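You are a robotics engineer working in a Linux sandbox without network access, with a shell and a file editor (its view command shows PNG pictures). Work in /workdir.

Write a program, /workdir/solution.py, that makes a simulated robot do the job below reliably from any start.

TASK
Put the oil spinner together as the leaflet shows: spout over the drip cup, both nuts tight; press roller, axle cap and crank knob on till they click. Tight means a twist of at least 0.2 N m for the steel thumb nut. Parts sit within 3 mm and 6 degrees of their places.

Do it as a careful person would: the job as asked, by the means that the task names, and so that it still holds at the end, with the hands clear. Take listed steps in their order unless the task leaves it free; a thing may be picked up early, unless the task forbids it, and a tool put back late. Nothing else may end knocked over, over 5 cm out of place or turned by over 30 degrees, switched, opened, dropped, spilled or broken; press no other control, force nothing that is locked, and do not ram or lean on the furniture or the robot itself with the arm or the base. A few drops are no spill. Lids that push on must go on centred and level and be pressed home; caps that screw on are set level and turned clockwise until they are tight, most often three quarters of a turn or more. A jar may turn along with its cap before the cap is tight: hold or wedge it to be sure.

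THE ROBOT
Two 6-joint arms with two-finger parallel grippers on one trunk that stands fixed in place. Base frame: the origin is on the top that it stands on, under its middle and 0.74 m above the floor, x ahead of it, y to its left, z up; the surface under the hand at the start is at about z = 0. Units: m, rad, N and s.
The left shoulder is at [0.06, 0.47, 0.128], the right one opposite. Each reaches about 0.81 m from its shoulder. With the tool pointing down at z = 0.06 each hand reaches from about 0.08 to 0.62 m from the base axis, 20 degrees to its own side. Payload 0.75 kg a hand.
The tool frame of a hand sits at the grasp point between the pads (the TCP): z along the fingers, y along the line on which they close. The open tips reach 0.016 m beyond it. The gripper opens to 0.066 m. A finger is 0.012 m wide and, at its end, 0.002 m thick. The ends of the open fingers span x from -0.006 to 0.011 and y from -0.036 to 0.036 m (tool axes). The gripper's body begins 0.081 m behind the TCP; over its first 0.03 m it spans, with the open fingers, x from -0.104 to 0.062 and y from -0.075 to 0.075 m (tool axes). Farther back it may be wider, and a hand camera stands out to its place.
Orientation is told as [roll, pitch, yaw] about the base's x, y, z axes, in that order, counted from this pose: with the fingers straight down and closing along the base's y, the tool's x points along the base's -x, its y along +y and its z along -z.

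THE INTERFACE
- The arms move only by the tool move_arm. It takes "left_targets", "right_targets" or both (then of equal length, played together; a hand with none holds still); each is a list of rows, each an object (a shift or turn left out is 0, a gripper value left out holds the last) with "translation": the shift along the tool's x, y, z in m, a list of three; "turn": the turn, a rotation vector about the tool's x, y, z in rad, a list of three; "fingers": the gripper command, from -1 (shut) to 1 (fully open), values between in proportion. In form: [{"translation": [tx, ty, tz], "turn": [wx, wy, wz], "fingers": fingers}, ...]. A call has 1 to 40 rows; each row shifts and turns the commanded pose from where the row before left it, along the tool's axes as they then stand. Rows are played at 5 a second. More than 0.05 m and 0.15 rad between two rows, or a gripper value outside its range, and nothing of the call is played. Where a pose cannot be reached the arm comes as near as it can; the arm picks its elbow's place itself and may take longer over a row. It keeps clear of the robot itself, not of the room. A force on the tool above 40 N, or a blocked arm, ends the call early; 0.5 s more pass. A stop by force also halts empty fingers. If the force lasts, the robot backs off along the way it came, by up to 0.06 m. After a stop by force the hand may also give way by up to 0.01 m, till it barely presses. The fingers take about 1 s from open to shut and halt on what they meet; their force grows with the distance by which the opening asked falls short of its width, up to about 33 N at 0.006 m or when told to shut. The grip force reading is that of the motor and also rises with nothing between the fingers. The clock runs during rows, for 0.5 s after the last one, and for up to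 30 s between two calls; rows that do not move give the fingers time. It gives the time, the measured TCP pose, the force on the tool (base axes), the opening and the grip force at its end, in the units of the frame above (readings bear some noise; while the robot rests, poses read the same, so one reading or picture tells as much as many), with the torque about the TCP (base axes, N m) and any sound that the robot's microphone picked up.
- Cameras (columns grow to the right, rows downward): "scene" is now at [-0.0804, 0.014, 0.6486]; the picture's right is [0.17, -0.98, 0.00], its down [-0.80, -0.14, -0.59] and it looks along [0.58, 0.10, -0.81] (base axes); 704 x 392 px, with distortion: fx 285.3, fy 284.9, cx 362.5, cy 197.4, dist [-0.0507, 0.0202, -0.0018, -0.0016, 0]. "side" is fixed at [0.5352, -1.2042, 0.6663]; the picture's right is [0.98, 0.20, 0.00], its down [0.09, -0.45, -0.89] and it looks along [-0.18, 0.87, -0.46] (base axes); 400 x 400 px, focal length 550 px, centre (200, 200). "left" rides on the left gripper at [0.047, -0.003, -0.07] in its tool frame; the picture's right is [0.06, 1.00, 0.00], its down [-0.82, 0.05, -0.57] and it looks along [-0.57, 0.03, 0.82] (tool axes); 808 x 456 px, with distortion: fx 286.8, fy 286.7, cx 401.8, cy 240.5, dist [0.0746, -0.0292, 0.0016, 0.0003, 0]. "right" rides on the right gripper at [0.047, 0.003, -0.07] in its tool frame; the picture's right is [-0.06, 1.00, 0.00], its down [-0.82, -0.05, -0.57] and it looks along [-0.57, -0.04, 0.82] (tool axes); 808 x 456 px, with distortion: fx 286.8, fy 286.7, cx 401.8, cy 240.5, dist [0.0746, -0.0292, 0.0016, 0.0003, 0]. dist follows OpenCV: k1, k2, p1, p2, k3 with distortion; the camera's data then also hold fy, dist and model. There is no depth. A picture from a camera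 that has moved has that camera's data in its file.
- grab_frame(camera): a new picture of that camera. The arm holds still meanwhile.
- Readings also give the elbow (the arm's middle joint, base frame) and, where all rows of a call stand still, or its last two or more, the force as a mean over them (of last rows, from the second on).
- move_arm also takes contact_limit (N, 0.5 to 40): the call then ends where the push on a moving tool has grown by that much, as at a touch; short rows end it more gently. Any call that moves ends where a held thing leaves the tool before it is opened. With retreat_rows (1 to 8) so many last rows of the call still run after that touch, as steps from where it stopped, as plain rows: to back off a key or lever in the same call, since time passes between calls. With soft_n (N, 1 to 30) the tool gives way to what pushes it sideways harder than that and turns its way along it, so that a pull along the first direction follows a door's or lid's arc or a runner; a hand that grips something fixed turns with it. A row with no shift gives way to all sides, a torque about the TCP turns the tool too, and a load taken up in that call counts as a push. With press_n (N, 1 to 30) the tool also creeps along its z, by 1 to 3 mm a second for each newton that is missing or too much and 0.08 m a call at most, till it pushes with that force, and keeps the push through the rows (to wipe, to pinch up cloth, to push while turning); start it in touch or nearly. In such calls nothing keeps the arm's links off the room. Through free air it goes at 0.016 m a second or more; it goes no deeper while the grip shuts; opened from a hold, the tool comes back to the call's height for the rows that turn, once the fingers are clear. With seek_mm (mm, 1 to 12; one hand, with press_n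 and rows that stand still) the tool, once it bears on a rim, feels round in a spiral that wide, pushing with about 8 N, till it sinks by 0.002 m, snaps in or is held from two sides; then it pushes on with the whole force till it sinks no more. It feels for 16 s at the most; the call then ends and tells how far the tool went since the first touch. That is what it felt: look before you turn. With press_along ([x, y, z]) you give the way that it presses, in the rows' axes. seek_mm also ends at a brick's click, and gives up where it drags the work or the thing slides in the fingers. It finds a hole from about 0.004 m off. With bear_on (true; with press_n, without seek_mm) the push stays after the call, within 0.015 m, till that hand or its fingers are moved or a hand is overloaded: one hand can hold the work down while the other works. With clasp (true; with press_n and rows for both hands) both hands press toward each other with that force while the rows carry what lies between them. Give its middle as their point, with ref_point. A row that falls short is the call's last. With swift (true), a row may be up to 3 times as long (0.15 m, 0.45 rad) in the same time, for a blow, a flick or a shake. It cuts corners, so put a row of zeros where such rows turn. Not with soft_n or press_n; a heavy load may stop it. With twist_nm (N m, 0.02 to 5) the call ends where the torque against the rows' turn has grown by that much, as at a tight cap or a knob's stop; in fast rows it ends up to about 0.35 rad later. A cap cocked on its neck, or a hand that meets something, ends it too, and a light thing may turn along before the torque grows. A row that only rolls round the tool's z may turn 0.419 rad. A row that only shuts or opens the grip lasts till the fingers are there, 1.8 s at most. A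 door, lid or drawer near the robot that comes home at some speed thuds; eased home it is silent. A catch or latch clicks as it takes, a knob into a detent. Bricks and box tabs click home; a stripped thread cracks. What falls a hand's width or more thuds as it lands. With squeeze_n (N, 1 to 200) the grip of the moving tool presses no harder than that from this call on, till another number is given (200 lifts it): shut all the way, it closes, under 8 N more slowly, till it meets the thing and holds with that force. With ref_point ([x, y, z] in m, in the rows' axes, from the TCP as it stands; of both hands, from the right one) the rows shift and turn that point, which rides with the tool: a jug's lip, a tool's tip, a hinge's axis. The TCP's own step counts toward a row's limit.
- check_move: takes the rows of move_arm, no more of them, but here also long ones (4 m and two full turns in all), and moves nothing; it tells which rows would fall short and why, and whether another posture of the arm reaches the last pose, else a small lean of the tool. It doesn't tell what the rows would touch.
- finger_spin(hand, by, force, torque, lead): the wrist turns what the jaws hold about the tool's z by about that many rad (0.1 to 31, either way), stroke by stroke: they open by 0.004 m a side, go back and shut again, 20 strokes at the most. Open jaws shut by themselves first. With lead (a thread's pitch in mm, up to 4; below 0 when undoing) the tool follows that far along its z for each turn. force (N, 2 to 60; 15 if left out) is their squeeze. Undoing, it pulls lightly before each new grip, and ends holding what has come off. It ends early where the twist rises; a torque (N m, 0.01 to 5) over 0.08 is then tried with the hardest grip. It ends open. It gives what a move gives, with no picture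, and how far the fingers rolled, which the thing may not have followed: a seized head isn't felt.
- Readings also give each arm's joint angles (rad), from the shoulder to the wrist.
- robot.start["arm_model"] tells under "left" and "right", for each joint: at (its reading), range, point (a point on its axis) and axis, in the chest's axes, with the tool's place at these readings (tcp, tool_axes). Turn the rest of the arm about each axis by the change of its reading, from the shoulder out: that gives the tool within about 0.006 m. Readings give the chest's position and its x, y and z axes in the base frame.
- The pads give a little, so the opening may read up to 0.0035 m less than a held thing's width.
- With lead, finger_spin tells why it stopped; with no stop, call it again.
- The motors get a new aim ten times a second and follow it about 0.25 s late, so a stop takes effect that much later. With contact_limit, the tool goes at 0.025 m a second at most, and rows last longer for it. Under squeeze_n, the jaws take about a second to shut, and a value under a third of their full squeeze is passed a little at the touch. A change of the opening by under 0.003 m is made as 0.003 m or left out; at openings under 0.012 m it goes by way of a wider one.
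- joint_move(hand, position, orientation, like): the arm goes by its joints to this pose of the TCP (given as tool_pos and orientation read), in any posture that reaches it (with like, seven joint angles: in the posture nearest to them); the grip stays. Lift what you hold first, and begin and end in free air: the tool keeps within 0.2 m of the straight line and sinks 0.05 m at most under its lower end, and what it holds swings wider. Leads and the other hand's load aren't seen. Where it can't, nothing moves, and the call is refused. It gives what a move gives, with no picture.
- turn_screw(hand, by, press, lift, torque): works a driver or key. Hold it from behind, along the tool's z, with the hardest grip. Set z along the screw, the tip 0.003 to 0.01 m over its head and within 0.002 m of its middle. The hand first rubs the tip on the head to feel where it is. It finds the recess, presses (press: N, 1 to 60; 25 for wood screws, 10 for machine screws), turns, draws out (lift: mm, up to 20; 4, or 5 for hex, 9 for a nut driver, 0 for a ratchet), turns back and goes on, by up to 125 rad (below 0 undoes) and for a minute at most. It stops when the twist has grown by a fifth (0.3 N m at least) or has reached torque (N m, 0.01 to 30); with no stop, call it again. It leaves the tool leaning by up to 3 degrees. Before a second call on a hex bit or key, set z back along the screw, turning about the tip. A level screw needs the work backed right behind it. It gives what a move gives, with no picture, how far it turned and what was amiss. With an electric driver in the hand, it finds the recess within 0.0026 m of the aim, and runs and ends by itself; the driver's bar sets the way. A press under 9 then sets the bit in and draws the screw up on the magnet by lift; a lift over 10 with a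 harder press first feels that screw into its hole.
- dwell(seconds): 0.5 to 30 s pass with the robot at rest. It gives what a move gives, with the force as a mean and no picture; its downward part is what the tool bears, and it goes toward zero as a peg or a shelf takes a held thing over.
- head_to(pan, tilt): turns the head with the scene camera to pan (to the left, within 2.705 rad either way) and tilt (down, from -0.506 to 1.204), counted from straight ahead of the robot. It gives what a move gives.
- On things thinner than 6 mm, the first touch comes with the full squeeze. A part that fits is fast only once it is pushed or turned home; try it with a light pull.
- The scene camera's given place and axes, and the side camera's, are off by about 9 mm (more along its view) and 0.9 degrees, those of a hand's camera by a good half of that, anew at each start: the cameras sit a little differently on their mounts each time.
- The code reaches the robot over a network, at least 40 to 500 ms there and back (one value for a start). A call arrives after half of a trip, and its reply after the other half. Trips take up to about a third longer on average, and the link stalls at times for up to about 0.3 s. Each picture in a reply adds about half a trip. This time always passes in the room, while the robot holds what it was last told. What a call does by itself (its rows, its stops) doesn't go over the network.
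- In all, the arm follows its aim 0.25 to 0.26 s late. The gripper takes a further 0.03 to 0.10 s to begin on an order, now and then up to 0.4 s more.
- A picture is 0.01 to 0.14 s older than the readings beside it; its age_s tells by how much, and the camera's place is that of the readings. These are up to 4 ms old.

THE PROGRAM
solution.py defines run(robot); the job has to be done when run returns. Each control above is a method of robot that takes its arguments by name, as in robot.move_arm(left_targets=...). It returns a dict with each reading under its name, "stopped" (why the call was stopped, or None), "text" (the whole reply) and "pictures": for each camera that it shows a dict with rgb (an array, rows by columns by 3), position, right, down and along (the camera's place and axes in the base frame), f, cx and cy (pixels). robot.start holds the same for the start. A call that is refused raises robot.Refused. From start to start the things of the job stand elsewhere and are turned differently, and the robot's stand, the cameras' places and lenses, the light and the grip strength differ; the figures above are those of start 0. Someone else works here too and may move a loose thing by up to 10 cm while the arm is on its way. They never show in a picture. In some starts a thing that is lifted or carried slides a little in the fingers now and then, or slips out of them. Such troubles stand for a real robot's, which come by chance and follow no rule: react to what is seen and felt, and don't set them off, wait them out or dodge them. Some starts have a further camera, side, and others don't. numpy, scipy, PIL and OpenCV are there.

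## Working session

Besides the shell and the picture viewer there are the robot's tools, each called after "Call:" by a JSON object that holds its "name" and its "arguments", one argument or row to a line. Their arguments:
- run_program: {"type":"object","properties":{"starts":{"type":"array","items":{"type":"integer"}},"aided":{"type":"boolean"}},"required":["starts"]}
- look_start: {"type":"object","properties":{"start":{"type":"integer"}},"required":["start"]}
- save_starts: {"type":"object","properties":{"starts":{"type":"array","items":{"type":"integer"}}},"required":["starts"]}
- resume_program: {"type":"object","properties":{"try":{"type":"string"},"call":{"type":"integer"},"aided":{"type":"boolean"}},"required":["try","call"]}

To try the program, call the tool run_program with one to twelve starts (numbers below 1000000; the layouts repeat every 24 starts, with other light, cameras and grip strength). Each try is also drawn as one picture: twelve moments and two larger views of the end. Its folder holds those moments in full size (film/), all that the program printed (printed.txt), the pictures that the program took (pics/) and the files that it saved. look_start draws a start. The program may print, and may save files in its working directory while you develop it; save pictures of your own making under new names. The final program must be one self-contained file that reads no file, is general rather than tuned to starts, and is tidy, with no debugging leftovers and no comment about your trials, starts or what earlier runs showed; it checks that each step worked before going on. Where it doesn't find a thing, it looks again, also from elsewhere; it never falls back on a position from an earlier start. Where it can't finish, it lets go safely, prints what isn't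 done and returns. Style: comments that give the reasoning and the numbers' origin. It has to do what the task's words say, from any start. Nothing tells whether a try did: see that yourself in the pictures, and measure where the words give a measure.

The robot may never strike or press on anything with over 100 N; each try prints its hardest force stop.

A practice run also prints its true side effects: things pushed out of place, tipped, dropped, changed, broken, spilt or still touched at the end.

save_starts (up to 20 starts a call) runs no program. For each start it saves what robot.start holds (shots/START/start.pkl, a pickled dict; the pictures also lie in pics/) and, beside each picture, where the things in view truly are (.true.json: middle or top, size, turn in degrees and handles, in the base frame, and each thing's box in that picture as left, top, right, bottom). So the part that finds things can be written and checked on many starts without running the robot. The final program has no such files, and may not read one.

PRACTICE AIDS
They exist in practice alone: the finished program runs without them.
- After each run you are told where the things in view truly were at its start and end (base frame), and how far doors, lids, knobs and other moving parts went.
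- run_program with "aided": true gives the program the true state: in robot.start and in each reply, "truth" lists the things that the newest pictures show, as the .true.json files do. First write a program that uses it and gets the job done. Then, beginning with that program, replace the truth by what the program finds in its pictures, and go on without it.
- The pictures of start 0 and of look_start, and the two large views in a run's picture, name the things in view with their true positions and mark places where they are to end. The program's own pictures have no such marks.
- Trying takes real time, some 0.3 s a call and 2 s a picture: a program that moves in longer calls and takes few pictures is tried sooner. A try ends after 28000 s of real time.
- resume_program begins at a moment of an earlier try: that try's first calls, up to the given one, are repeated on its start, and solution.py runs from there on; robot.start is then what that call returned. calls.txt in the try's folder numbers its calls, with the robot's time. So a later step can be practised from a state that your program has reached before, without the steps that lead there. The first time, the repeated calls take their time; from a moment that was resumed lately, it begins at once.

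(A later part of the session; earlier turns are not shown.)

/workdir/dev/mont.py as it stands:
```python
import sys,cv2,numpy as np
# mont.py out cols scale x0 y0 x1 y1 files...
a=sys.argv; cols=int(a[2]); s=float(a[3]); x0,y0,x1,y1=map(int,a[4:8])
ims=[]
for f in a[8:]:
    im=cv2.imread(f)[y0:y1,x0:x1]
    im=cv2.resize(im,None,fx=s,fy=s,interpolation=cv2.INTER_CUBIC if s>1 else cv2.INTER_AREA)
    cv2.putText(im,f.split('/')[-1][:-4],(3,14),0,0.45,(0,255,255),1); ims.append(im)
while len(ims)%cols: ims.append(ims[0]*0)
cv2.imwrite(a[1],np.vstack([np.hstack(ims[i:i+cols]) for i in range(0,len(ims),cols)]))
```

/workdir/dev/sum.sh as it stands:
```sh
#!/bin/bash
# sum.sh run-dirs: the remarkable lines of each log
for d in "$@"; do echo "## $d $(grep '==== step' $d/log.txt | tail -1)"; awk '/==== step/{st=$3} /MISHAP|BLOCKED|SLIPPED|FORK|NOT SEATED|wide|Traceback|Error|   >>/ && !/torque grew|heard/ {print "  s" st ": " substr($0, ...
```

```bash
cd /workdir; dev/sum.sh runs/026_start0 runs/026_start9 runs/026_start10 runs/026_start5 | cut -c1-200; echo; cat runs/026_start5/log.txt | head -60 | cut -c1-150
```

```text
## runs/026_start0 ==== step 8 call 315 time 493.50 cpu 74.00
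  s0: SLIPPED
  s1: MISHAP the drip cup is no longer where it was
  s1: SLIPPED
  s2: SLIPPED
  s2:    wide 0.24 0.83 [ 0.26 -1.42 -0.99  0.05  0.66  5.39]
  s2: SLIPPED
  s4: SLIPPED
  s5: BLOCKED
  s6: BLOCKED
  s6: BLOCKED
  s6: BLOCKED
  s6: BLOCKED
  s6: SLIPPED
  s6: BLOCKED
  s6: BLOCKED
  s6: MISHAP the spacer sleeve does not go onto its pin
  s7:    wide 0.53 0.88 [ 0.01  5.15  0.02  0.96 -0.01  2.39]
  s7: SLIPPED
  s8: SLIPPED
  s8: MISHAP the fingers did not shut on the nut
  s8:    wide base 0.25 0.57
  s8: MISHAP there is no room to turn the nut
  s8: MISHAP there is no room to turn the nut
  s8: MISHAP there is no room to turn the nut
  s8: MISHAP there is no room to turn the nut
  s8: MISHAP there is no room to turn the nut
  s8: MISHAP there is no room to turn the nut
  s8: Traceback (most recent call last):
## runs/026_start9 ==== step 8 call 270 time 485.90 cpu 70.89
  s2: SLIPPED
  s2: BLOCKED
  s3: MISHAP the basket is no longer where it was
  s4: SLIPPED
  s6: BLOCKED
  s6: BLOCKED
  s6: BLOCKED
  s6: SLIPPED
  s8:    >> 352 move_arm stopped in row 16 (left hand): the held thing left the tool
  s8: MISHAP the fingers did not shut on the nut
  s8: MISHAP there is no room to turn the nut
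  s8: MISHAP there is no room to turn the nut
  s8: MISHAP there is no room to turn the nut
  s8: MISHAP there is no room to turn the nut
  s8: MISHAP there is no room to turn the nut
  s8: MISHAP there is no room to turn the nut
  s8: Traceback (most recent call last):
## runs/026_start10 ==== step 0 call 64 time 123.60 cpu 36.83
  s0: NOT SEATED
  s0: MISHAP the bearing bush does not sit in its place
  s0: MISHAP the bearing bush is no longer where it was
  s0: MISHAP the bearing bush is nowhere to be seen
  s0: MISHAP the bearing bush is nowhere to be seen
  s0: MISHAP the bearing bush is nowhere to be seen
  s0: MISHAP the bearing bush is nowhere to be seen
  s0: MISHAP the bearing bush is nowhere to be seen
  s0: Traceback (most recent call last):
## runs/026_start5 
  s: MISHAP the sights of the base do not agree
  s: MISHAP the sights of the base do not agree
  s: MISHAP the sights of the base do not agree
  s: MISHAP the sights of the base do not agree
  s: MISHAP the sights of the base do not agree
  s: MISHAP the sights of the base do not agree
  s: MISHAP the sights of the base do not agree
  s: Traceback (most recent call last):

base fits [0.   0.74 0.14 0.15 0.1  0.22 0.12 0.23 0.16]
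solve 0.83
solve 5.22
solve 4.94
solve 4.70
sight left 0.85 587 [ -1.5    1.5    2.48 -11.3  -23.79   4.89]
solve 4.50
sight left 0.82 561 [-2.31 -0.3  -0.85 -8.46 -8.91 -0.07]
solve 4.31
sight left 0.78 599 [ 0.11 -0.15  0.06  0.71  0.01 -0.  ]
solve 4.15
sight left 0.85 569 [ 0.57 -0.19  0.38  0.33 -0.11  0.74]
solve 4.05
sight left 0.85 539 [ 0.22  0.01  0.05 -0.15 -0.48  0.49]
solve 3.92
sight left 0.85 485 [ 0.15 -0.31  0.08  0.51 -0.14 -0.3 ]
solve 3.82
sight left 0.87 591 [ 0.1  -0.22  0.2  -0.12 -0.13 -0.05]
solve 3.72
sight left 0.82 535 [-0.25  0.08 -0.34 -0.6  -1.48 -0.69]
solve 3.64
sight right 0.83 468 [ 0.14  0.63 -5.05  9.76 -2.46 -0.45]
solve 3.55
sight right 0.85 551 [-1.1   0.44  0.04 -5.38  5.73  0.55]
solve 3.47
sight right 0.88 564 [ 0.13 -0.12 -0.23 -0.44  0.24 -0.98]
solve 3.39
sight right 0.89 529 [-0.04 -0.14 -0.05  0.1  -0.09  0.44]
solve 3.31
sight right 0.80 549 [-0.15 -0.01 -0.02 -0.07 -0.34  0.28]
solve 3.24
sight right 0.82 553 [ 0.01  0.04  0.08 -0.07 -0.02  0.17]
solve 3.18
sight right 0.88 547 [-0.08 -0.15 -0.14 -0.62 -0.17 -0.03]
solve 3.12
sight right 0.82 567 [-0.06 -0.02 -0.1  -0.21  0.01  0.21]
solve 3.06
solve 3.06
MISHAP the sights of the base do not agree
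base fits [0.   0.75 0.14 0.15 0.1  0.23 0.13 0.25 0.16]
solve 0.85
solve 5.25
solve 4.97
solve 4.76
sight left 0.81 590 [ -1.51   1.44   2.45 -11.15 -23.81   5.19]
solve 4.55
sight left 0.83 569 [-2.25 -0.32 -0.9  -8.64 -8.35 -0.34]
solve 4.36
sight left 0.79 579 [ 0.51 -0.09  0.41  1.8   0.05  0.18]
solve 4.21
sight left 0.83 481 [ 0.27 -0.05  0.17 -0.06  0.23 -0.35]
solve 4.07
sight left 0.86 547 [ 0.37  0.03  0.05 -0.33 -0.23  0.25]
solve 3.95
sight left 0.92 583 [ 0.28 -0.17  0.08 -0.25 -0.05  0.51]
solve 3.85
sight left 0.83 535 [-0.21 -0.09 -0.38 -0.59 -1.67 -0.42]
solve 3.78
sight left 0.86 588 [ 0.05 -0.2  -0.12  0.29 -0.14 -0.13]
solve 3.69
```

```bash
cd /workdir; ls runs/026_start5 runs/026_start5/pics | head -40; head -20 runs/026_start5/calls.txt | cut -c1-200
```

```text
runs/026_start5:
calls.txt
film
film.png
log.txt
pics
printed.txt
solution.py

runs/026_start5/pics:
000_left.json
000_left.png
000_right.json
000_right.png
000_scene.json
000_scene.png
000_side.json
000_side.png
007_scene.json
007_scene.png
010_left.json
010_left.png
012_left.json
012_left.png
015_right.json
015_right.png
017_right.json
017_right.png
020_left.json
020_left.png
023_left.json
023_left.png
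025_left.json
025_left.png
028_left.json
028_left.png
030_left.json
030_left.png
033_left.json
033_left.png
1 1.4 s joint_move
2 4.4 s move_arm
3 5.3 s joint_move
4 8.4 s move_arm
5 9.7 s head_to
6 10.0 s grab_frame
7 15.4 s move_arm
8 15.6 s grab_frame
9 18.3 s move_arm
10 18.5 s grab_frame
11 21.0 s move_arm
12 21.2 s grab_frame
13 23.4 s move_arm
14 23.6 s grab_frame
15 27.5 s move_arm
16 27.7 s grab_frame
17 33.5 s move_arm
18 33.7 s grab_frame
19 37.3 s move_arm
20 37.5 s grab_frame
```

```bash
cd /workdir; awk '/==== step 0/,0' runs/026_start10/log.txt | head -70 | cut -c1-190
```

```text
==== step 0 call 64 time 123.60 cpu 36.83
chain bearing bush 4.31 [('right', np.int64(8))]
move bearing bush right True 30.00
measure bearing bush 0.64 [ 0.92 -1.51  0.03]
      [v0067_000]
measure bearing bush 0.39 [ 0.18 -0.28 -0.13]
      [v0069_001]
gripped bearing bush 20.40 22.10
      T [ 214.2  -325.65    5.  ] tilt 0 yaw 149.00 [0.0, 0.01] B [0.382, -0.017] 2.00  inhand err [-0.61  1.02  0.1 ]
grip bearing bush 0.56 117 [-0.    0.11  0.    0.75  0.06  0.06] free 0.71 [-0.45  1.39  0.28  0.22  0.02 -0.51]
      [v0071_002]
      T [ -1.53   1.08 125.  ] tilt 0 yaw 135.00 [0.12, 0.13] B [0.382, -0.017] 2.00  inhand err [-0.74  0.61 -0.65]
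slip? bearing bush 0.70 0.13 [ 0.39 -0.09 -0.24  0.03  0.01  0.  ] 20.70
base 0.86 337 [-0.15  0.05 -0.08  0.79  0.46  0.71]
      [v0074_003]
   off [-0.02  0.35  0.27 -2.14  0.44 54.59]
      T [  0.5    2.01 109.  ] tilt 0 yaw 135.00 [0.104, 0.114] B [0.382, -0.017] 2.00  inhand err [-1.36  0.65 -0.68]
slip? bearing bush 0.68 0.14 [ 0.09 -0.12 -0.04  0.15  0.02 -0.26] 20.70
base 0.85 325 [-0.03  0.01 -0.    0.07  0.    0.07]
      [v0076_004]
   off [ 0.17  0.05 -0.21  0.1   1.67 38.43]
settled 0.38 2.18
in -4.04 [ 1.15 -0.11 -0.44  1.03  1.98 30.96] [5.3, 8.1, 11.9]
down [ 3.06 -0.85 -0.41  2.02  5.46 25.68] [0.7, -0.4, 21.1]
      T [  1.5    1.97 102.  ] tilt 40 yaw 136.00 [0.089, 0.115] B [0.382, -0.017] 2.00 
base 0.85 302 [-0.19  0.01 -0.07  0.88  0.27  0.79]
seated bearing bush 0.16 0.22 144 [-0.11 -0.18 -0.   -0.08  0.2  31.08]
      [v0082_005]
      T [  1.5    1.97 102.  ] tilt 40 yaw 136.00 [0.089, 0.115] B [0.382, -0.017] 2.00 
base 0.71 464 [-0.23 -0.    0.09  0.55  0.46  0.77]
seated bearing bush 0.24 0.26 124 [ 0.51  0.07  0.    1.01 -0.45 30.21]
      [v0084_006]
      T [  1.5    1.97 102.  ] tilt 40 yaw 136.00 [0.089, 0.115] B [0.382, -0.017] 2.00 
base 0.80 462 [-0.22  0.   -0.08  0.68  0.45  0.65]
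seated bearing bush 0.23 0.25 124 [ 0.64 -0.04  0.    0.99 -0.47 30.25]
      [v0086_007]
NOT SEATED
MISHAP the bearing bush does not sit in its place
      T [  1.5    1.97 102.  ] tilt 40 yaw 136.00 [0.089, 0.115] B [0.382, -0.017] 2.00 
spot 0.74 0.74
      T [  1.5    1.97 102.  ] tilt 40 yaw 136.00 [0.089, 0.115] B [0.382, -0.017] 2.00 
      T [  1.5    1.97 102.  ] tilt 40 yaw 136.00 [0.089, 0.115] B [0.382, -0.017] 2.00 
      T [  1.5    1.97 102.  ] tilt 40 yaw 136.00 [0.089, 0.115] B [0.382, -0.017] 2.00 
      T [  1.5    1.97 102.  ] tilt 40 yaw 136.00 [0.089, 0.115] B [0.382, -0.017] 2.00 
found bearing bush 0.32 [ 0.53 -0.13  0.01] 0.00
chain bearing bush 7.35 [('right', np.int64(7))]
move bearing bush right True 22.00
      T [  1.5    1.97 102.  ] tilt 40 yaw 136.00 [0.089, 0.115] B [0.382, -0.017] 2.00 
measure bearing bush 0.05 [ 8.96 -6.69  0.  ]
      [v0102_008]
MISHAP the bearing bush is no longer where it was
      T [  1.5    1.97 102.  ] tilt 40 yaw 136.00 [0.089, 0.115] B [0.382, -0.017] 2.00 
spot 0.74 0.74
      T [  1.5    1.97 102.  ] tilt 40 yaw 136.00 [0.089, 0.115] B [0.382, -0.017] 2.00 
      T [  1.5    1.97 102.  ] tilt 40 yaw 136.00 [0.089, 0.115] B [0.382, -0.017] 2.00 
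      T [  1.5    1.97 102.  ] tilt 40 yaw 136.00 [0.089, 0.115] B [0.382, -0.017] 2.00 
      T [  1.5    1.97 102.  ] tilt 40 yaw 136.00 [0.089, 0.115] B [0.382, -0.017] 2.00 
      T [  1.5    1.97 102.  ] tilt 40 yaw 136.00 [0.089, 0.115] B [0.382, -0.017] 2.00 
      T [  1.5    1.97 102.  ] tilt 40 yaw 136.00 [0.089, 0.115] B [0.382, -0.017] 2.00 
      T [  1.5    1.97 102.  ] tilt 40 yaw 136.00 [0.089, 0.115] B [0.382, -0.017] 2.00 
      T [  1.5    1.97 102.  ] tilt 40 yaw 136.00 [0.089, 0.115] B [0.382, -0.017] 2.00 
      T [  1.5    1.97 102.  ] tilt 40 yaw 136.00 [0.089, 0.115] B [0.382, -0.017] 2.00 
      T [  1.5    1.97 102.  ] tilt 40 yaw 136.00 [0.089, 0.115] B [0.382, -0.017] 2.00 
      T [  1.5    1.97 102.  ] tilt 40 yaw 136.00 [0.089, 0.115] B [0.382, -0.017] 2.00 
      T [  1.5    1.97 102.  ] tilt 40 yaw 136.00 [0.089, 0.115] B [0.382, -0.017] 2.00 
      T [  1.5    1.97 102.  ] tilt 40 yaw 136.00 [0.089, 0.115] B [0.382, -0.017] 2.00 
      T [  1.5    1.97 102.  ] tilt 40 yaw 136.00 [0.089, 0.115] B [0.382, -0.017] 2.00 
      T [  1.5    1.97 102.  ] tilt 40 yaw 136.00 [0.089, 0.115] B [0.382, -0.017] 2.00 
      T [  1.5    1.97 102.  ] tilt 40 yaw 136.00 [0.089, 0.115] B [0.382, -0.017] 2.00 
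      T [  1.5    1.97 102.  ] tilt 40 yaw 136.00 [0.089, 0.115] B [0.382, -0.017] 2.00 
```

```bash
cd /workdir; awk '/==== step 5/,/==== step 7/' runs/026_start0/log.txt | grep -v '\[v0' | cut -c1-170 | sed 's/B \[0.*\] [-0-9.]* //' | head -150
```

```text
==== step 5 call 182 time 326.50 cpu 57.90
chain spacer sleeve 1.80 [('left', np.int64(5))]
move spacer sleeve left True 8.00
measure spacer sleeve 0.75 [-0.49  0.02  0.  ]
measure spacer sleeve 0.74 [ 0.19 -0.48  0.01]
gripped spacer sleeve 16.80 32.70
      T [ 112.05 -242.03   20.  ] tilt 0 yaw -43.00 [0.0, 0.04]  inhand err [-1.02  0.61 -0.01]
grip spacer sleeve 0.74 108 [-0.05 -0.04  0.05  0.8   0.04  0.01] free 0.70 [-0.18 -0.52  0.02  0.52 -0.03 -1.06]
      T [-111.64   -0.08  207.  ] tilt 0 yaw 4.00 [0.187, 0.227]  inhand err [-1.19 -0.04  0.01]
slip? spacer sleeve 0.83 0.07 [ 0.02 -0.02 -0.01  0.06 -0.02 -0.06] 16.80
base 0.51 454 [0.29 0.   0.02 0.   0.26 0.78]
   off [ 0.15 -0.05  0.02  0.55 -1.73 78.55]
      T [-111.67   -1.08  192.  ] tilt 0 yaw 4.00 [0.172, 0.212]  inhand err [-0.8   0.28  0.21]
slip? spacer sleeve 0.83 0.08 [-0.1   0.02  0.01 -0.04 -0.02  0.1 ] 16.80
base 0.51 455 [ 0.14 -0.09  0.02  0.07  0.09  0.11]
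   off [ 0.28  0.07 -0.   -0.53 -1.47 63.11]
settled 0.60 2.37
in -2.71 [-1.08 -0.02  0.05  0.84 -0.72 57.29] [11.2, -10.2, 5.5]
BLOCKED
      T [-112.67   -1.04  186.  ] tilt 1 yaw 4.00 [0.166, 0.207]  inhand err [-0.76  0.09 -0.01]
slip? spacer sleeve 0.86 0.08 [-0.05  0.09  0.   -0.03 -0.03  0.11] 16.80
base 0.54 435 [ 0.07 -0.03  0.04 -0.06  0.16 -0.29]
   off [-1.02  0.01 -0.05  0.4  -1.43 57.73]
      T [-112.67   -1.04  192.  ] tilt 0 yaw 4.00 [0.172, 0.212]  inhand err [-0.57 -0.05 -0.4 ]
slip? spacer sleeve 0.86 0.14 [-0.11 -0.16  0.01 -0.05 -0.03  0.12] 16.80
base 0.52 460 [ 0.09 -0.03  0.2  -0.03  0.41 -0.03]
   off [ 0.44  0.09 -0.13  0.22 -0.69 63.65]
settled 0.29 2.87
in -3.62 [-0.71 -0.13  0.1   1.09 -1.01 56.38] [10.5, -9.3, 4.7]
down [-0.35 -0.13 -0.08  0.94 -1.41  1.44] [3.0, -1.7, 6.6]
      T [-111.64   -0.08  128.  ] tilt 0 yaw 5.00 [0.108, 0.148] 
base 0.52 460 [ 0.32 -0.06  0.29  0.06  0.78  0.85]
seated spacer sleeve 0.52 0.62 93 [ 0.11  0.08 -0.    0.15  0.36  2.89]
==== step 6 call 206 time 357.00 cpu 59.51
chain spacer sleeve 1.81 [('right', np.int64(5))]
move spacer sleeve right True 8.00
      T [-111.64   -0.08  128.  ] tilt 0 yaw 5.00 [0.108, 0.148] 
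measure spacer sleeve 0.67 [-0.12  0.44  0.01]
      T [-111.64   -0.08  128.  ] tilt 0 yaw 5.00 [0.108, 0.148] 
measure spacer sleeve 0.63 [0.08 0.14 0.05]
gripped spacer sleeve 16.50 33.00
      T [-111.64   -0.08  128.  ] tilt 0 yaw 5.00 [0.108, 0.148] 
      T [291.21 -40.16  20.  ] tilt 0 yaw 148.00 [0.0, 0.04]  inhand err [-1.76 -0.66 -0.05]
grip spacer sleeve 0.72 111 [ 0.07 -0.18 -0.05 -0.46 -0.1   0.08] free 0.68 [ 0.08 -0.51 -0.01  0.46  0.01 -1.28]
      T [-111.64   -0.08  128.  ] tilt 0 yaw 5.00 [0.108, 0.148] 
      T [112.47  -0.9  207.  ] tilt 0 yaw 135.00 [0.187, 0.227]  inhand err [-0.43 -0.58  0.28]
slip? spacer sleeve 0.77 0.15 [-0.09  0.08  0.01  0.    0.03  0.07] 16.50
base 0.64 319 [ 0.51  0.58 -0.94 -0.15  0.14 -0.25]
   off [-0.79  0.47  0.86  1.76  2.62 79.85]
      T [-111.64   -0.08  128.  ] tilt 0 yaw 5.00 [0.108, 0.148] 
      T [113.33  -4.93 190.  ] tilt 1 yaw 134.00 [0.169, 0.21]  inhand err [-0.71 -0.23  0.68]
slip? spacer sleeve 0.79 0.14 [ 0.01  0.09 -0.   -0.05  0.05  0.19] 16.50
base 0.61 309 [ 0.25  0.17 -0.03 -0.39  0.1  -0.01]
   off [-0.27 -0.19 -0.07 -1.18  0.73 62.89]
settled 0.68 3.07
in 1.75 [ 1.13 -0.72  0.06 -0.48  1.17 61.75] [10.4, 14.5, 11.6]
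BLOCKED
      T [-111.64   -0.08  128.  ] tilt 0 yaw 5.00 [0.108, 0.148] 
      T [114.33  -4.97 188.  ] tilt 2 yaw 134.00 [0.168, 0.209]  inhand err [-0.28 -1.4   0.  ]
slip? spacer sleeve 0.78 0.42 [-0.05 -0.47  0.01  0.3   0.03 -0.39] 16.50
base 0.60 303 [0.02 0.12 0.03 0.14 0.38 0.35]
   off [ 1.07 -0.7  -0.   -1.32  1.27 61.39]
      T [-111.64   -0.08  128.  ] tilt 0 yaw 5.00 [0.108, 0.148] 
      T [113.29  -5.93 190.  ] tilt 1 yaw 134.00 [0.17, 0.21]  inhand err [-1.08 -0.64  0.17]
slip? spacer sleeve 0.80 0.37 [-0.04 -0.4   0.01  0.24  0.04 -0.29] 16.50
base 0.58 308 [ 0.03  0.11  0.11 -0.17  0.3   0.32]
   off [ 0.02  0.   -0.21 -2.    1.16 63.1 ]
settled 0.24 3.80
in 1.67 [ 1.14 -0.61 -0.14  0.24  0.9  61.67] [10.6, 13.3, 11.8]
BLOCKED
      T [-111.64   -0.08  128.  ] tilt 0 yaw 5.00 [0.108, 0.148] 
      T [114.36  -3.97 188.  ] tilt 2 yaw 134.00 [0.168, 0.209]  inhand err [-0.36 -0.76 -0.01]
slip? spacer sleeve 0.77 0.13 [-0.02  0.08  0.   -0.03  0.04  0.14] 16.50
base 0.63 294 [ 0.05  0.06 -0.05  0.08  0.13  0.19]
   off [ 1.14 -0.56 -0.05 -0.15  1.1  61.35]
      T [-111.64   -0.08  128.  ] tilt 0 yaw 5.00 [0.108, 0.148] 
      T [114.43  -1.97 190.  ] tilt 1 yaw 134.00 [0.17, 0.21]  inhand err [ 0.03 -1.49 -0.16]
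slip? spacer sleeve 0.77 0.40 [-0.06 -0.44  0.01  0.28  0.03 -0.34] 16.50
base 0.63 298 [ 0.03 -0.04 -0.05  0.14 -0.02  0.22]
   off [ 0.33  0.13 -0.24  1.21  1.66 63.31]
settled 0.61 3.20
in 1.27 [ 1.18 -0.57  0.08  1.89  0.51 61.27] [10.7, 12.9, 11.6]
BLOCKED
      T [-111.64   -0.08  128.  ] tilt 0 yaw 5.00 [0.108, 0.148] 
      T [115.4  -3.  188. ] tilt 2 yaw 134.00 [0.168, 0.209]  inhand err [-0.67 -0.96  0.08]
slip? spacer sleeve 0.77 0.11 [-0.03  0.11  0.   -0.04  0.03  0.16] 16.50
base 0.59 294 [ 0.01  0.1   0.09 -0.14  0.13  0.13]
   off [ 1.11 -0.56  0.02  0.97  0.91 61.18]
      T [-111.64   -0.08  128.  ] tilt 0 yaw 5.00 [0.108, 0.148] 
      T [114.26  -6.97 191.  ] tilt 1 yaw 134.00 [0.17, 0.211]  inhand err [-0.88 -1.04  0.67]
slip? spacer sleeve 0.81 0.39 [-0.05 -0.42  0.01  0.27  0.04 -0.35] 16.50
base 0.59 311 [-0.04  0.05  0.04 -0.08 -0.11 -0.14]
   off [-0.02 -0.02  0.01 -2.82  0.47 63.65]
settled 0.44 3.94
in 1.62 [ 1.07 -0.53  0.1  -2.04  0.68 61.62] [9.2, 13.7, 12.2]
BLOCKED
      T [-111.64   -0.08  128.  ] tilt 0 yaw 5.00 [0.108, 0.148] 
      T [114.26  -6.97 188.  ] tilt 2 yaw 134.00 [0.168, 0.209]  inhand err [-1.02 -1.02 -0.01]
slip? spacer sleeve 0.78 0.13 [-0.04  0.12  0.   -0.05  0.04  0.16] 16.50
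base 0.61 302 [-0.02  0.05 -0.01 -0.07  0.06  0.14]
   off [ 1.08 -0.52  0.12 -2.83  1.07 61.51]
      T [-111.64   -0.08  128.  ] tilt 0 yaw 5.00 [0.108, 0.148] 
      T [112.36  -3.9  189.  ] tilt 1 yaw 134.00 [0.168, 0.209]  inhand err [-0.55 -1.07 -0.85]
slip? spacer sleeve 0.74 1.65 [-0.11  1.82  0.02 -0.79 -0.01  3.14] 16.50
SLIPPED
base 0.62 301 [ 0.02 -0.04 -0.06  0.17 -0.08 -0.12]
   off [-1.15  1.49  0.1  -0.61  3.23 60.28]
settled 0.60 2.79
in -0.22 [ 1.06 -0.47 -0.06  0.16  3.83 59.78] [5.6, 8.5, 21.1]
BLOCKED
      T [-111.64   -0.08  128.  ] tilt 0 yaw 5.00 [0.108, 0.148] 
      T [112.33  -4.9  188.  ] tilt 2 yaw 134.00 [0.168, 0.209]  inhand err [-1.71 -1.51  1.82]
slip? spacer sleeve 0.72 1.22 [ 0.68  1.77 -0.11  0.04 -0.03 -0.21] 16.50
base 0.57 284 [-0.01  0.07  0.05 -0.35  0.12  0.04]
   off [ 1.07 -0.5  -0.07 -0.55  3.78 59.58]
      T [-111.64   -0.08  128.  ] tilt 0 yaw 5.00 [0.108, 0.148] 
      T [116.29  -6.04 192.  ] tilt 1 yaw 134.00 [0.172, 0.212]  inhand err [-1.97 -1.07  1.82]
slip? spacer sleeve 0.75 1.21 [ 0.67  1.78 -0.11  0.03 -0.03 -0.18] 16.50
base 0.58 296 [ 0.02  0.08  0.03 -0.11  0.25  0.4 ]
   off [-0.13 -0.05 -0.13 -0.48 -0.91 63.76]
settled 0.29 4.34
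in -0.15 [ 1.11 -0.44  0.03 -0.03 -1.46 59.85] [11.7, 15.6, 10.3]
BLOCKED
      T [-111.64   -0.08  128.  ] tilt 0 yaw 5.00 [0.108, 0.148] 
      T [117.29  -6.07 188.  ] tilt 2 yaw 134.00 [0.168, 0.209]  inhand err [-1.51 -1.25  1.6 ]
slip? spacer sleeve 0.75 1.19 [ 0.63  1.78 -0.11  0.03 -0.02 -0.16] 16.50
base 0.60 277 [ 0.02  0.05  0.03 -0.12 -0.02 -0.08]
   off [ 1.08 -0.41  0.01 -0.63 -1.33 59.64]
MISHAP the spacer sleeve does not go onto its pin
      T [-111.64   -0.08  128.  ] tilt 0 yaw 5.00 [0.108, 0.148] 
      T [ 501.22 -129.55  300.  ] tilt 9 yaw 104.00 [0.279, 0.321]  inhand err [-3.89 -0.21  1.66]
spot 0.58 0.58
      T [-111.64   -0.08  128.  ] tilt 0 yaw 5.00 [0.108, 0.148] 
      T [ 391.81 -110.72   78.  ] tilt 0 yaw 133.00 [0.058, 0.099]  inhand err [-3.74 -1.42  1.2 ]
slip? spacer sleeve 0.83 1.02 [ 0.56  0.04 -0.08  1.04  0.02 -1.66] 16.50
      T [-111.64   -0.08  128.  ] tilt 0 yaw 5.00 [0.108, 0.148] 
measure spacer sleeve 0.79 [-0.86  0.65  0.01]
chain spacer sleeve 1.85 [('right', np.int64(5))]
move spacer sleeve right True 8.00
      T [-111.64   -0.08  128.  ] tilt 0 yaw 5.00 [0.108, 0.148] 
measure spacer sleeve 0.77 [0.19 0.09 0.01]
      T [-111.64   -0.08  128.  ] tilt 0 yaw 5.00 [0.108, 0.148] 
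measure spacer sleeve 0.72 [-0.05  0.09  0.01]
gripped spacer sleeve 16.50 32.60
      T [-111.64   -0.08  128.  ] tilt 0 yaw 5.00 [0.108, 0.148] 
      T [ 389.84 -109.65   20.  ] tilt 0 yaw 133.00 [0.0, 0.04]  inhand err [-1.45 -0.13 -0.02]
grip spacer sleeve 0.79 116 [ 0.03 -0.13 -0.03 -0.34 -0.08  0.09] free 0.72 [ 0.1  -0.45 -0.01  0.41  0.02 -1.19]
      T [-111.64   -0.08  128.  ] tilt 0 yaw 5.00 [0.108, 0.148] 
      T [112.47  -0.9  206.  ] tilt 0 yaw 196.00 [0.186, 0.226]  inhand err [-0.63 -0.91  0.55]
slip? spacer sleeve 0.66 0.37 [-0.05 -0.5   0.    0.34 -0.03 -0.57] 16.50
```

```bash
cd /workdir; awk '/==== step 6/,/==== step 7/' runs/026_start0/log.txt | grep  '\[v0' | head -8; awk '/==== step 6/,/==== step 7/' runs/026_start9/log.txt | grep -v '\[v0' | cut -c1-170 | sed 's/B \[0.*\] [-0-9.]* //' | grep -v 'T \[-11' | head -70
```

```text
      [v0209_042]
      [v0211_043]
      [v0214_044]
      [v0217_045]
      [v0219_046]
      [v0221_047]
      [v0224_048]
      [v0228_049]
==== step 6 call 199 time 376.90 cpu 63.69
chain spacer sleeve 2.13 [('right', np.int64(8))]
move spacer sleeve right True 30.00
measure spacer sleeve 0.64 [-1.58 -0.99 -0.11]
measure spacer sleeve 0.73 [ 0.75  0.64 -0.16]
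gripped spacer sleeve 16.70 27.10
      T [ 157.4  -228.73   20.  ] tilt 0 yaw 234.00 [0.0, 0.04]  inhand err [-0.81 -0.17  0.28]
grip spacer sleeve 0.67 125 [-0.   -0.    0.01 -0.31 -0.13  0.06] free 0.75 [ 0.07 -1.03 -0.04  0.4   0.04 -0.44]
      T [115.02   1.4  206.  ] tilt 0 yaw 211.00 [0.186, 0.226]  inhand err [-0.06 -0.57 -0.25]
slip? spacer sleeve 0.79 0.09 [ 0.02 -0.01 -0.01 -0.01  0.03  0.08] 16.70
base 0.62 287 [ 0.1   0.4   0.04 -0.44 -0.1   0.29]
   off [-0.42 -0.15 -0.35  1.92 -0.07 78.91]
      T [113.61  -1.43 191.  ] tilt 0 yaw 211.00 [0.171, 0.211]  inhand err [-0.55 -1.09 -0.36]
slip? spacer sleeve 0.75 0.12 [ 0.01 -0.03 -0.01  0.02 -0.04  0.05] 16.70
base 0.60 293 [ 0.15  0.26  0.01 -0.55  0.21 -0.13]
   off [-0.34 -0.04 -0.18 -1.05  0.14 64.47]
settled 0.51 4.49
in 2.22 [ 0.99 -0.47  0.04  1.7   0.05 62.22] [11.0, 14.2, 8.0]
BLOCKED
      T [114.88   0.41 188.  ] tilt 2 yaw 212.00 [0.168, 0.209]  inhand err [-0.06 -0.69 -1.08]
slip? spacer sleeve 0.81 0.09 [-0.    0.08 -0.   -0.04 -0.03  0.13] 16.70
base 0.60 291 [ 0.03  0.14 -0.08 -0.42  0.33 -0.03]
   off [ 0.86 -0.5   0.17  0.98  0.37 62.33]
      T [114.74  -0.58 190.  ] tilt 1 yaw 212.00 [0.17, 0.21]  inhand err [ 0.26 -1.31 -0.67]
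slip? spacer sleeve 0.78 0.15 [-0.06 -0.07  0.02  0.02 -0.06  0.07] 16.70
base 0.61 293 [ 0.12  0.16 -0.46 -0.4   0.45 -0.  ]
   off [-0.11 -0.11  0.73  0.41  0.5  64.15]
settled 0.28 1.92
in 0.71 [ 1.03 -0.38  0.09 -0.09  1.37 60.71] [12.0, 15.2, 7.8]
BLOCKED
      T [113.61  -1.43 187.  ] tilt 2 yaw 211.00 [0.166, 0.207]  inhand err [-0.12 -1.34 -0.27]
slip? spacer sleeve 0.82 0.10 [-0.07 -0.03  0.03  0.   -0.05  0.06] 16.70
base 0.59 288 [ 0.05  0.1   0.17 -0.38  0.09  0.01]
   off [ 0.93 -0.42  0.02 -0.84  1.38 60.95]
      T [114.74  -0.58 190.  ] tilt 1 yaw 211.00 [0.17, 0.21]  inhand err [-0.16 -0.47 -0.35]
slip? spacer sleeve 0.82 0.11 [-0.06 -0.06  0.03 -0.01 -0.03  0.11] 16.70
base 0.58 292 [ 0.07  0.07 -0.08 -0.1   0.2  -0.05]
   off [-0.01 -0.15  0.06  1.2   0.26 63.99]
settled 0.38 3.99
in 1.99 [ 1.39 -0.5  -0.43  4.47  2.7  61.99] [3.7, 4.8, 16.2]
BLOCKED
      T [115.02   1.4  188.  ] tilt 2 yaw 212.00 [0.168, 0.209]  inhand err [-1.56 -1.56 -0.38]
slip? spacer sleeve 0.82 1.63 [-0.42  3.74  0.26 -0.01  0.01 -0.14] 16.70
SLIPPED
base 0.56 284 [ 0.01  0.05  0.05 -0.15  0.26 -0.1 ]
   off [-1.64  1.85 -0.33  2.34  1.13 62.31]
      T [113.33  -3.41 188.  ] tilt 1 yaw 212.00 [0.168, 0.209]  inhand err [-0.5  -0.97 -0.75]
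slip? spacer sleeve 0.80 0.76 [ 0.07  1.85 -0.05 -0.61  0.02  0.65] 16.70
base 0.57 289 [-0.01  0.04  0.37  0.02 -0.    0.09]
   off [-0.11 -0.23 -0.31 -2.61  0.17 62.36]
settled 0.10 2.36
in -7.43 [ 0.34 -0.13 -0.22 -0.68  1.53 52.57] [3.3, 4.7, 6.4]
down [ 0.32  0.02 -0.15 -0.07  1.77  2.01] [2.3, 3.9, 9.2]
      T [111.77  -0.16 128.  ] tilt 0 yaw 212.00 [0.108, 0.148] 
base 0.62 288 [ 0.09  0.36  0.09 -0.65 -0.1  -0.  ]
seated spacer sleeve 0.20 0.26 89 [ 0.08 -0.21  0.   -0.84 -0.47 12.2 ]
      T [111.77  -0.16 128.  ] tilt 0 yaw 212.00 [0.108, 0.148] 
base 0.66 409 [-0.05  0.24 -0.39 -1.82  0.52 -0.34]
seated spacer sleeve 0.71 0.77 112 [ 0.55 -0.16  0.   -0.11  0.49  0.96]
==== step 7 call 238 time 431.90 cpu 67.21
```

```bash
cd /workdir; awk '/==== step 6/,/==== step 7/' runs/026_start9/log.txt | grep  '\[v0' | head -6; cd runs; python ../dev/mont.py /tmp/a.png 1 1 0 0 1212 684 026_start0/v0217_045.jpg 026_start9/$(awk '/==== step 6/,/==== step 7/' 026_start9/log.txt | grep  '\[v0' | sed -n 5p | tr -d ' []').jpg
```

```text
      [v0202_042]
      [v0204_043]
      [v0207_044]
      [v0210_045]
      [v0212_046]
      [v0214_047]
```

View /tmp/a.png

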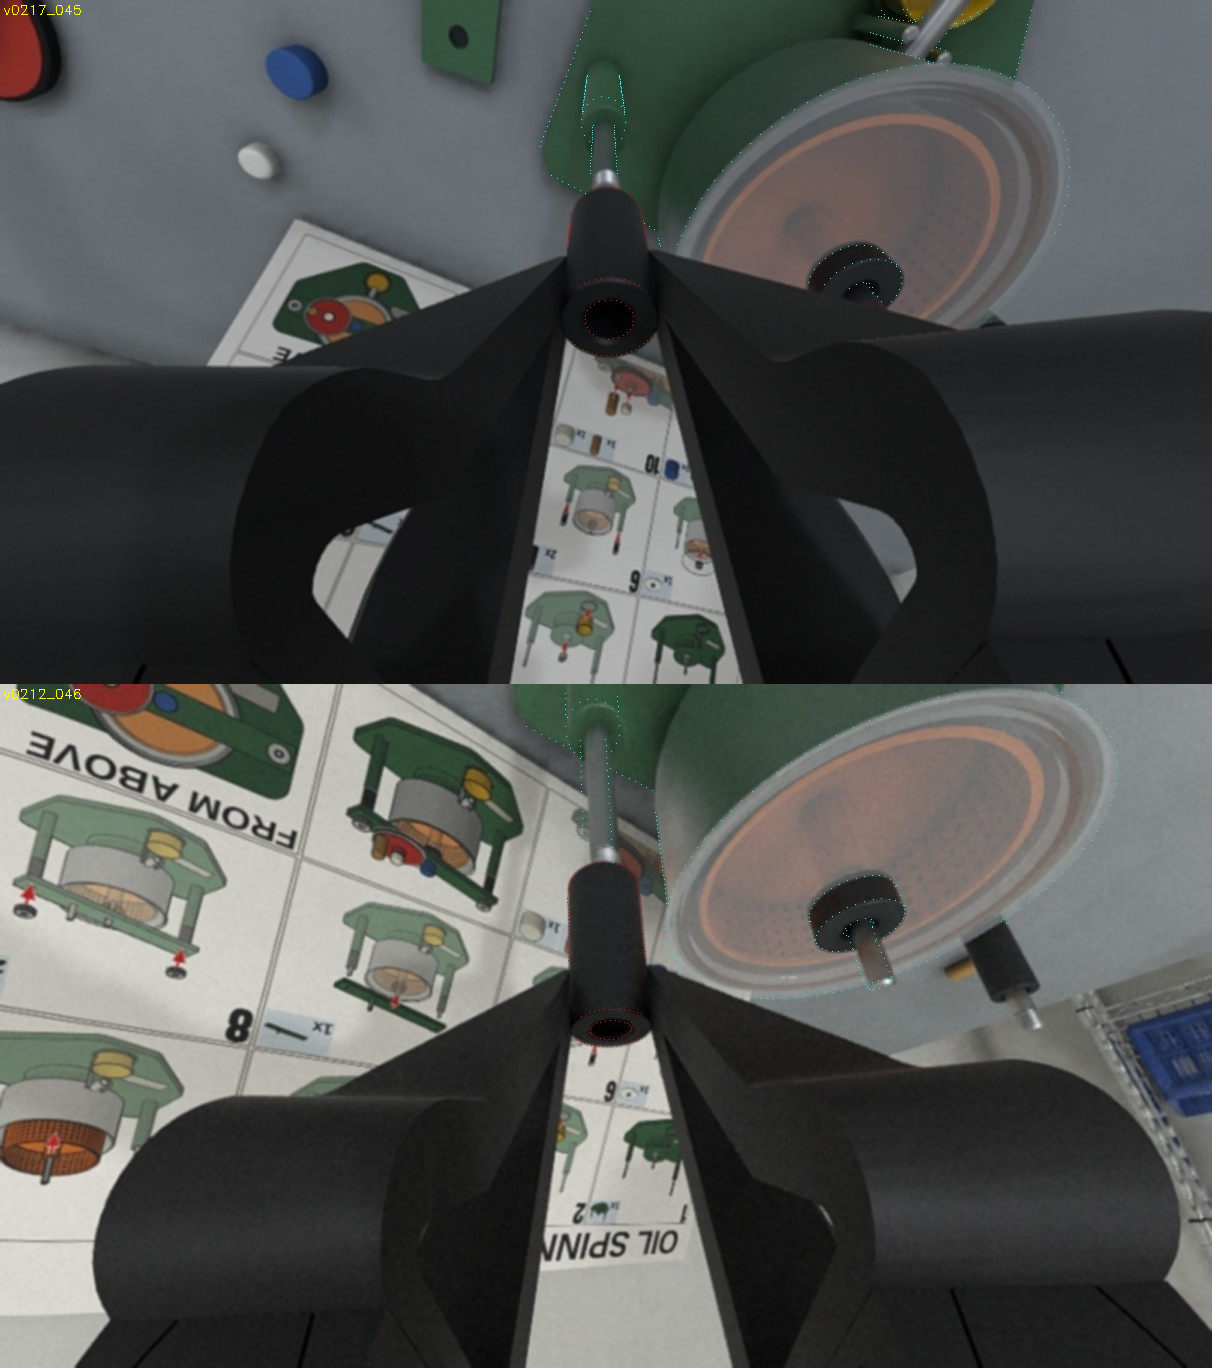

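```bash
cd /workdir; for s in 0 9; do awk '/==== step 8/,0' runs/026_start$s/log.txt | grep -v '\[v0' | cut -c1-210 | sed 's/B \[\(0.[^]]*\)\] \([-0-9.]*\) /B \1 \2/' | grep -v 'T \[ *[-0-9.]* *[-0-9.]* *7\. *\]' | head -75; echo; done
```

```text
==== step 8 call 315 time 493.50 cpu 74.00
chain thumb nut 15.52 [('right', np.int64(9)), ('left', np.int64(4))]
move thumb nut right False 37.00
measure thumb nut 0.38 [-1.23 -0.1  -0.04]
measure thumb nut 0.59 [ 0.19  0.42 -0.17]
gripped thumb nut 23.90 33.00
grip thumb nut 0.62 127 [ 0.    0.17 -0.01 -1.32 -0.15  0.55] free 0.87 [-0.23  1.05  0.18 -0.32 -0.01  0.68]
      T [-156.15 -271.69   61.  ] tilt 1 yaw 72.00 [0.054, 0.068] B 0.325, 0.033 -88.00 inhand err [0.85 1.03 0.  ]
slip? thumb nut 0.93 0.10 [ 0.06 -0.08 -0.04 -0.14 -0.03  0.34] 23.90
measure thumb nut 0.47 [-0.62 -1.04 -0.04]
chain thumb nut 0.68 [('left', np.int64(4))]
move thumb nut left True 0.00
measure thumb nut 0.61 [ 0.74  0.71 -0.03]
measure thumb nut 0.56 [-0.03 -0.37 -0.03]
gripped thumb nut 24.20 33.30
grip thumb nut 0.63 111 [0.01 0.07 0.   0.5  0.11 0.12] free 0.82 [ 0.29  1.77 -0.01  0.05 -0.02  0.16]
      T [-109.71   -2.15  192.  ] tilt 0 yaw -89.00 [0.185, 0.199] B 0.325, 0.033 -88.00 inhand err [-0.72 -0.71 -0.76]
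slip? thumb nut 0.85 1.71 [-0.34  0.29  0.02 -0.    0.03  1.48] 24.20
SLIPPED
base 0.73 212 [-0.1   0.03 -0.18 -0.53  0.06  0.3 ]
   off [ 0.08 -0.25  0.09  2.9  -1.43 18.55]
      T [-112.6     0.96  179.  ] tilt 1 yaw -89.00 [0.171, 0.186] B 0.325, 0.033 -88.00 inhand err [-0.66 -0.1   0.79]
slip? thumb nut 0.86 0.06 [ 0.34 -0.15 -0.02 -0.04 -0.03  0.07] 24.20
base 0.73 184 [-0.    0.02  0.07 -0.08  0.11  0.03]
   off [-0.01  0.13 -0.05 -1.14 -0.88  5.41]
settled 0.69 2.47
in -1.34 [-0.08 -0.14 -0.38  1.1   0.03  1.26] [11.1, -10.9, 5.3]
stroke 0.12 5.37 5.07  [0.06, 0.23, 0.03] [5.1, -3.0, 1.3] [ 0.21 -0.    0.   -0.65  0.66 -5.2 ] 24.10
   regrip 0.59 24.60
stroke 0.12 5.37 4.21  [-0.24, -0.14, 0.05] [-3.3, 3.0, 0.0] [ 0.04 -0.57  0.    0.36  0.47 -2.33] 24.20
   regrip 0.27 24.40
stroke 0.12 5.38 3.35  [-0.3, -0.07, 0.06] [-4.0, 6.0, -1.8] [ 0.32 -0.    0.    1.99  0.53 -1.04] 24.10
   regrip 0.58 24.60
stroke 0.12 5.37 2.50  [0.09, 0.16, 0.05] [0.2, -1.3, 4.5] [ 1.01 -1.38  0.01 -3.14 -0.67 -2.14] 24.40
   regrip 0.48 24.40
stroke 0.12 5.35 1.65  [0.37, 0.04, 0.02] [10.6, -7.6, 6.3] [ 0.55 -0.06  0.    2.81 -1.35 -2.27] 24.20
   regrip 0.46 24.60
stroke 0.12 5.37 0.79  [-0.05, 0.11, 0.08] [1.6, 0.3, 0.2] [ 0.04  0.11 -0.    1.83 -1.44 -0.15] 24.20
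   regrip 0.12 24.60
stroke 0.12 5.38 0.00  [-0.24, -0.2, 0.05] [-7.3, 7.2, -2.8] [ 0.33 -0.06  0.    0.97 -1.46  0.16] 24.60
   regrip 0.34 24.80
stroke 0.12 5.37 0.00  [-0.42, -0.19, 0.04] [-3.3, 5.0, -3.0] [ 0.6   0.11 -0.    1.27 -1.55  0.95] 24.80
   regrip 0.37 24.50
   >> 408 move_arm stopped in row 11 (left hand): the torque grew by the amount asked
stroke 0.12 1.02 0.00 stopped in row 11 (left hand): the torque grew by  [0.21, 0.13, -0.09] [3.8, -5.9, 4.5] [-0.16 -0.61 -0.   -0.03  0.14  0.56] 24.40
   regrip 0.07 24.40
stroke 0.21 0.57 0.00  [-0.14, -0.18, 0.44] [-6.8, 5.5, -15.7] [-0.39 -0.35 -0.    1.03 -0.3   0.77] 23.20
   regrip 2.62 24.10
   >> 420 move_arm stopped in row 3 (left hand): the torque grew by the amount asked
stroke 0.12 0.05 0.00 stopped in row 3 (left hand): the torque grew by t [-0.1, -0.16, -0.23] [1.5, -0.1, 3.0] [ 0.   -0.43  0.   -0.04  0.21 -5.25] 23.40
   regrip 0.96 18.80
MISHAP the fingers did not shut on the nut
      T [-111.28    0.95  165.  ] tilt 0 yaw -59.00 [0.158, 0.172] B 0.328, 0.036 -89.00
base fits [0.   0.68 0.19 0.25 0.23 0.23 0.24 0.24 0.48]
spot 0.55 0.68
      T [-111.28    0.95  165.  ] tilt 0 yaw -59.00 [0.158, 0.172] B 0.328, 0.036 -89.00
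   wide base 0.25 0.57
base 0.57 455 [-0.12  0.19 -1.21 -1.11  3.63 -0.32]
seated thumb nut 0.74 0.80 117 [-0.47  0.31 -0.   -0.26  0.4  -0.33]
MISHAP there is no room to turn the nut
      T [-111.28    0.95  165.  ] tilt 0 yaw -59.00 [0.158, 0.172] B 0.328, 0.036 -89.00
spot 0.65 0.65
      T [-111.28    0.95  165.  ] tilt 0 yaw -59.00 [0.158, 0.172] B 0.328, 0.036 -89.00
base 0.64 451 [-0.07  0.03 -0.05 -1.2   0.64 -0.19]
seated thumb nut 0.77 0.88 118 [-0.45  0.43  0.    0.62  0.23 -0.18]
MISHAP there is no room to turn the nut
      T [-111.28    0.95  165.  ] tilt 0 yaw -59.00 [0.158, 0.172] B 0.328, 0.036 -89.00
spot 0.65 0.65
      T [-111.28    0.95  165.  ] tilt 0 yaw -59.00 [0.158, 0.172] B 0.328, 0.036 -89.00
base 0.65 449 [-0.04 -0.03 -0.05 -1.22  0.87 -0.05]
seated thumb nut 0.74 0.84 116 [-0.39  0.61  0.    0.66  0.14 -0.04]
MISHAP there is no room to turn the nut
      T [-111.28    0.95  165.  ] tilt 0 yaw -59.00 [0.158, 0.172] B 0.328, 0.036 -89.00
spot 0.65 0.65
      T [-111.28    0.95  165.  ] tilt 0 yaw -59.00 [0.158, 0.172] B 0.328, 0.036 -89.00

==== step 8 call 270 time 485.90 cpu 70.89
chain thumb nut 10.80 [('right', np.int64(4)), ('left', np.int64(4))]
move thumb nut right False 0.00
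measure thumb nut 0.78 [-0.12  0.2  -0.04]
measure thumb nut 0.63 [ 0.56  0.06 -0.07]
gripped thumb nut 24.70 26.40
grip thumb nut 0.79 115 [ 0.01  0.08 -0.   -0.63 -0.12 -0.02] free 0.91 [ 0.75  1.84 -0.03  0.48 -0.05 -0.68]
      T [  68.27 -273.77   63.  ] tilt 0 yaw 238.00 [0.056, 0.071] B 0.403, 0.069 -82.00 inhand err [-1.31 -2.15  1.26]
slip? thumb nut 0.74 0.20 [-0.57 -0.27  0.02 -0.28 -0.02  0.46] 24.70
measure thumb nut 0.59 [-1.39 -1.77 -0.01]
chain thumb nut 0.68 [('left', np.int64(4))]
move thumb nut left True 0.00
measure thumb nut 0.70 [ 0.54 -1.64 -0.03]
measure thumb nut 0.65 [ 0.   -0.57 -0.09]
gripped thumb nut 24.30 27.20
grip thumb nut 0.59 117 [ 0.    0.03 -0.    0.71 -0.05  0.03] free 0.72 [ 0.13  1.82 -0.    0.24  0.   -0.07]
      T [-112.66   -1.94  196.  ] tilt 0 yaw 67.00 [0.189, 0.203] B 0.403, 0.069 -82.00 inhand err [-1.05 -0.56  0.42]
slip? thumb nut 0.90 0.24 [-0.27  0.08  0.01 -0.28  0.03  0.38] 24.30
base 0.72 199 [-0.18  0.23 -0.12 -0.64 -0.23 -0.18]
   off [ 0.37 -0.43  0.08 -1.62 -2.68 23.17]
      T [-111.39   -0.1   180.  ] tilt 0 yaw 66.00 [0.172, 0.187] B 0.403, 0.069 -82.00 inhand err [-0.65 -0.28  0.52]
slip? thumb nut 0.84 0.15 [-0.22  0.33  0.01 -0.11  0.03  0.22] 24.30
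base 0.74 175 [ 0.01  0.14 -0.06  0.32 -0.31  0.02]
   off [ 0.1  -0.4  -0.12 -1.   -1.08  6.55]
settled 0.44 3.93
in -3.18 [ 0.2  -0.03 -0.04 -0.71  0.65 -0.58] [-5.2, 4.1, 2.8]
stroke 0.12 5.30 5.08  [0.18, 0.19, 0.06] [2.9, -0.6, -1.2] [ 0.07  0.3  -0.    0.51 -0.72  2.7 ] 24.30
   regrip 0.36 24.30
stroke 0.12 5.30 4.23  [0.1, 0.09, 0.04] [-0.5, -1.1, 0.3] [ 0.13  0.07 -0.    0.19 -0.77  1.04] 24.30
   regrip 0.37 24.30
stroke 0.12 5.30 3.39  [0.1, 0.23, 0.07] [2.0, -2.0, -0.2] [ 0.07  0.07 -0.    0.63 -0.55 -1.62] 24.30
   regrip 0.34 24.30
stroke 0.12 5.30 2.54  [0.0, -0.15, 0.04] [-5.5, 4.7, -4.9] [ 0.37 -0.5   0.   -0.   -0.73 -0.47] 24.30
   regrip 0.26 24.30
stroke 0.12 5.31 1.70  [0.02, 0.21, 0.07] [0.7, -1.0, 0.0] [ 0.54 -0.72  0.    0.54 -0.53 -1.73] 24.30
   regrip 0.23 24.30
stroke 0.12 5.31 0.86  [-0.09, -0.14, 0.05] [-2.9, 1.1, 0.5] [ 0.19 -0.5   0.   -0.08 -0.69  0.11] 24.30
   regrip 0.55 24.30
stroke 0.12 5.30 0.01  [0.4, 0.18, 0.04] [5.0, -5.3, 2.9] [ 0.37 -0.61  0.    0.23 -0.65 -1.64] 24.30
   regrip 0.70 24.30
   >> 339 move_arm stopped in row 13 (left hand): the torque grew by the amount asked
stroke 0.12 1.21 0.00 stopped in row 13 (left hand): the torque grew by  [-0.13, -0.1, -0.2] [3.5, -2.2, 2.4] [-0.77  0.32  0.   -0.31 -0.04 -0.58] 24.30
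   regrip 0.27 24.30
stroke 0.21 0.57 0.00  [-0.11, -0.07, 0.26] [-3.8, 1.2, -8.7] [-0.67  1.06  0.01  1.92  0.4  -1.48] 23.90
   regrip 0.33 25.10
   >> 352 move_arm stopped in row 16 (left hand): the held thing left the tool
stroke 0.12 1.60 0.00 stopped in row 16 (left hand): the held thing left [-0.01, -0.16, 0.02] [2.6, -4.1, 2.3] [ 0.    0.29 -0.    3.59 -0.88 -3.88] 0.00
   regrip 0.20 11.40
MISHAP the fingers did not shut on the nut
      T [-112.86   -0.01  165.  ] tilt 0 yaw 45.00 [0.158, 0.172] B 0.408, 0.073 -85.00
base fits [0.   0.66 0.2  0.21 0.23 0.24 0.26 0.28 0.25]
spot 0.48 0.66
      T [-112.86   -0.01  165.  ] tilt 0 yaw 45.00 [0.158, 0.172] B 0.408, 0.073 -85.00
base 0.63 725 [ 0.02  0.4   0.43 -0.58  0.55  0.18]
seated thumb nut 0.79 0.90 116 [-0.02  0.55 -0.    0.26  0.13 -1.  ]
MISHAP there is no room to turn the nut
      T [-112.86   -0.01  165.  ] tilt 0 yaw 45.00 [0.158, 0.172] B 0.408, 0.073 -85.00
spot 0.67 0.67
      T [-112.86   -0.01  165.  ] tilt 0 yaw 45.00 [0.158, 0.172] B 0.408, 0.073 -85.00
base 0.66 415 [-0.07  0.08  0.31  0.87  0.8  -0.16]
seated thumb nut 0.70 0.75 118 [ 0.05  0.34  0.   -0.28  0.16 -0.13]
MISHAP there is no room to turn the nut
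      T [-112.86   -0.01  165.  ] tilt 0 yaw 45.00 [0.158, 0.172] B 0.408, 0.073 -85.00
spot 0.68 0.68
      T [-112.86   -0.01  165.  ] tilt 0 yaw 45.00 [0.158, 0.172] B 0.408, 0.073 -85.00
base 0.75 362 [-0.16  0.13  0.28  0.63  0.29 -0.2 ]
seated thumb nut 0.80 0.83 120 [-0.49  0.28 -0.    0.04  0.14 -0.2 ]
MISHAP there is no room to turn the nut
      T [-112.86   -0.01  165.  ] tilt 0 yaw 45.00 [0.158, 0.172] B 0.408, 0.073 -85.00
spot 0.68 0.68
      T [-112.86   -0.01  165.  ] tilt 0 yaw 45.00 [0.158, 0.172] B 0.408, 0.073 -85.00
base 0.74 365 [-0.15  0.17  0.31  0.06  0.42 -0.49]
seated thumb nut 0.73 0.76 119 [-0.51  0.13 -0.    0.09  0.05 -0.13]
MISHAP there is no room to turn the nut
      T [-112.86   -0.01  165.  ] tilt 0 yaw 45.00 [0.158, 0.172] B 0.408, 0.073 -85.00
```

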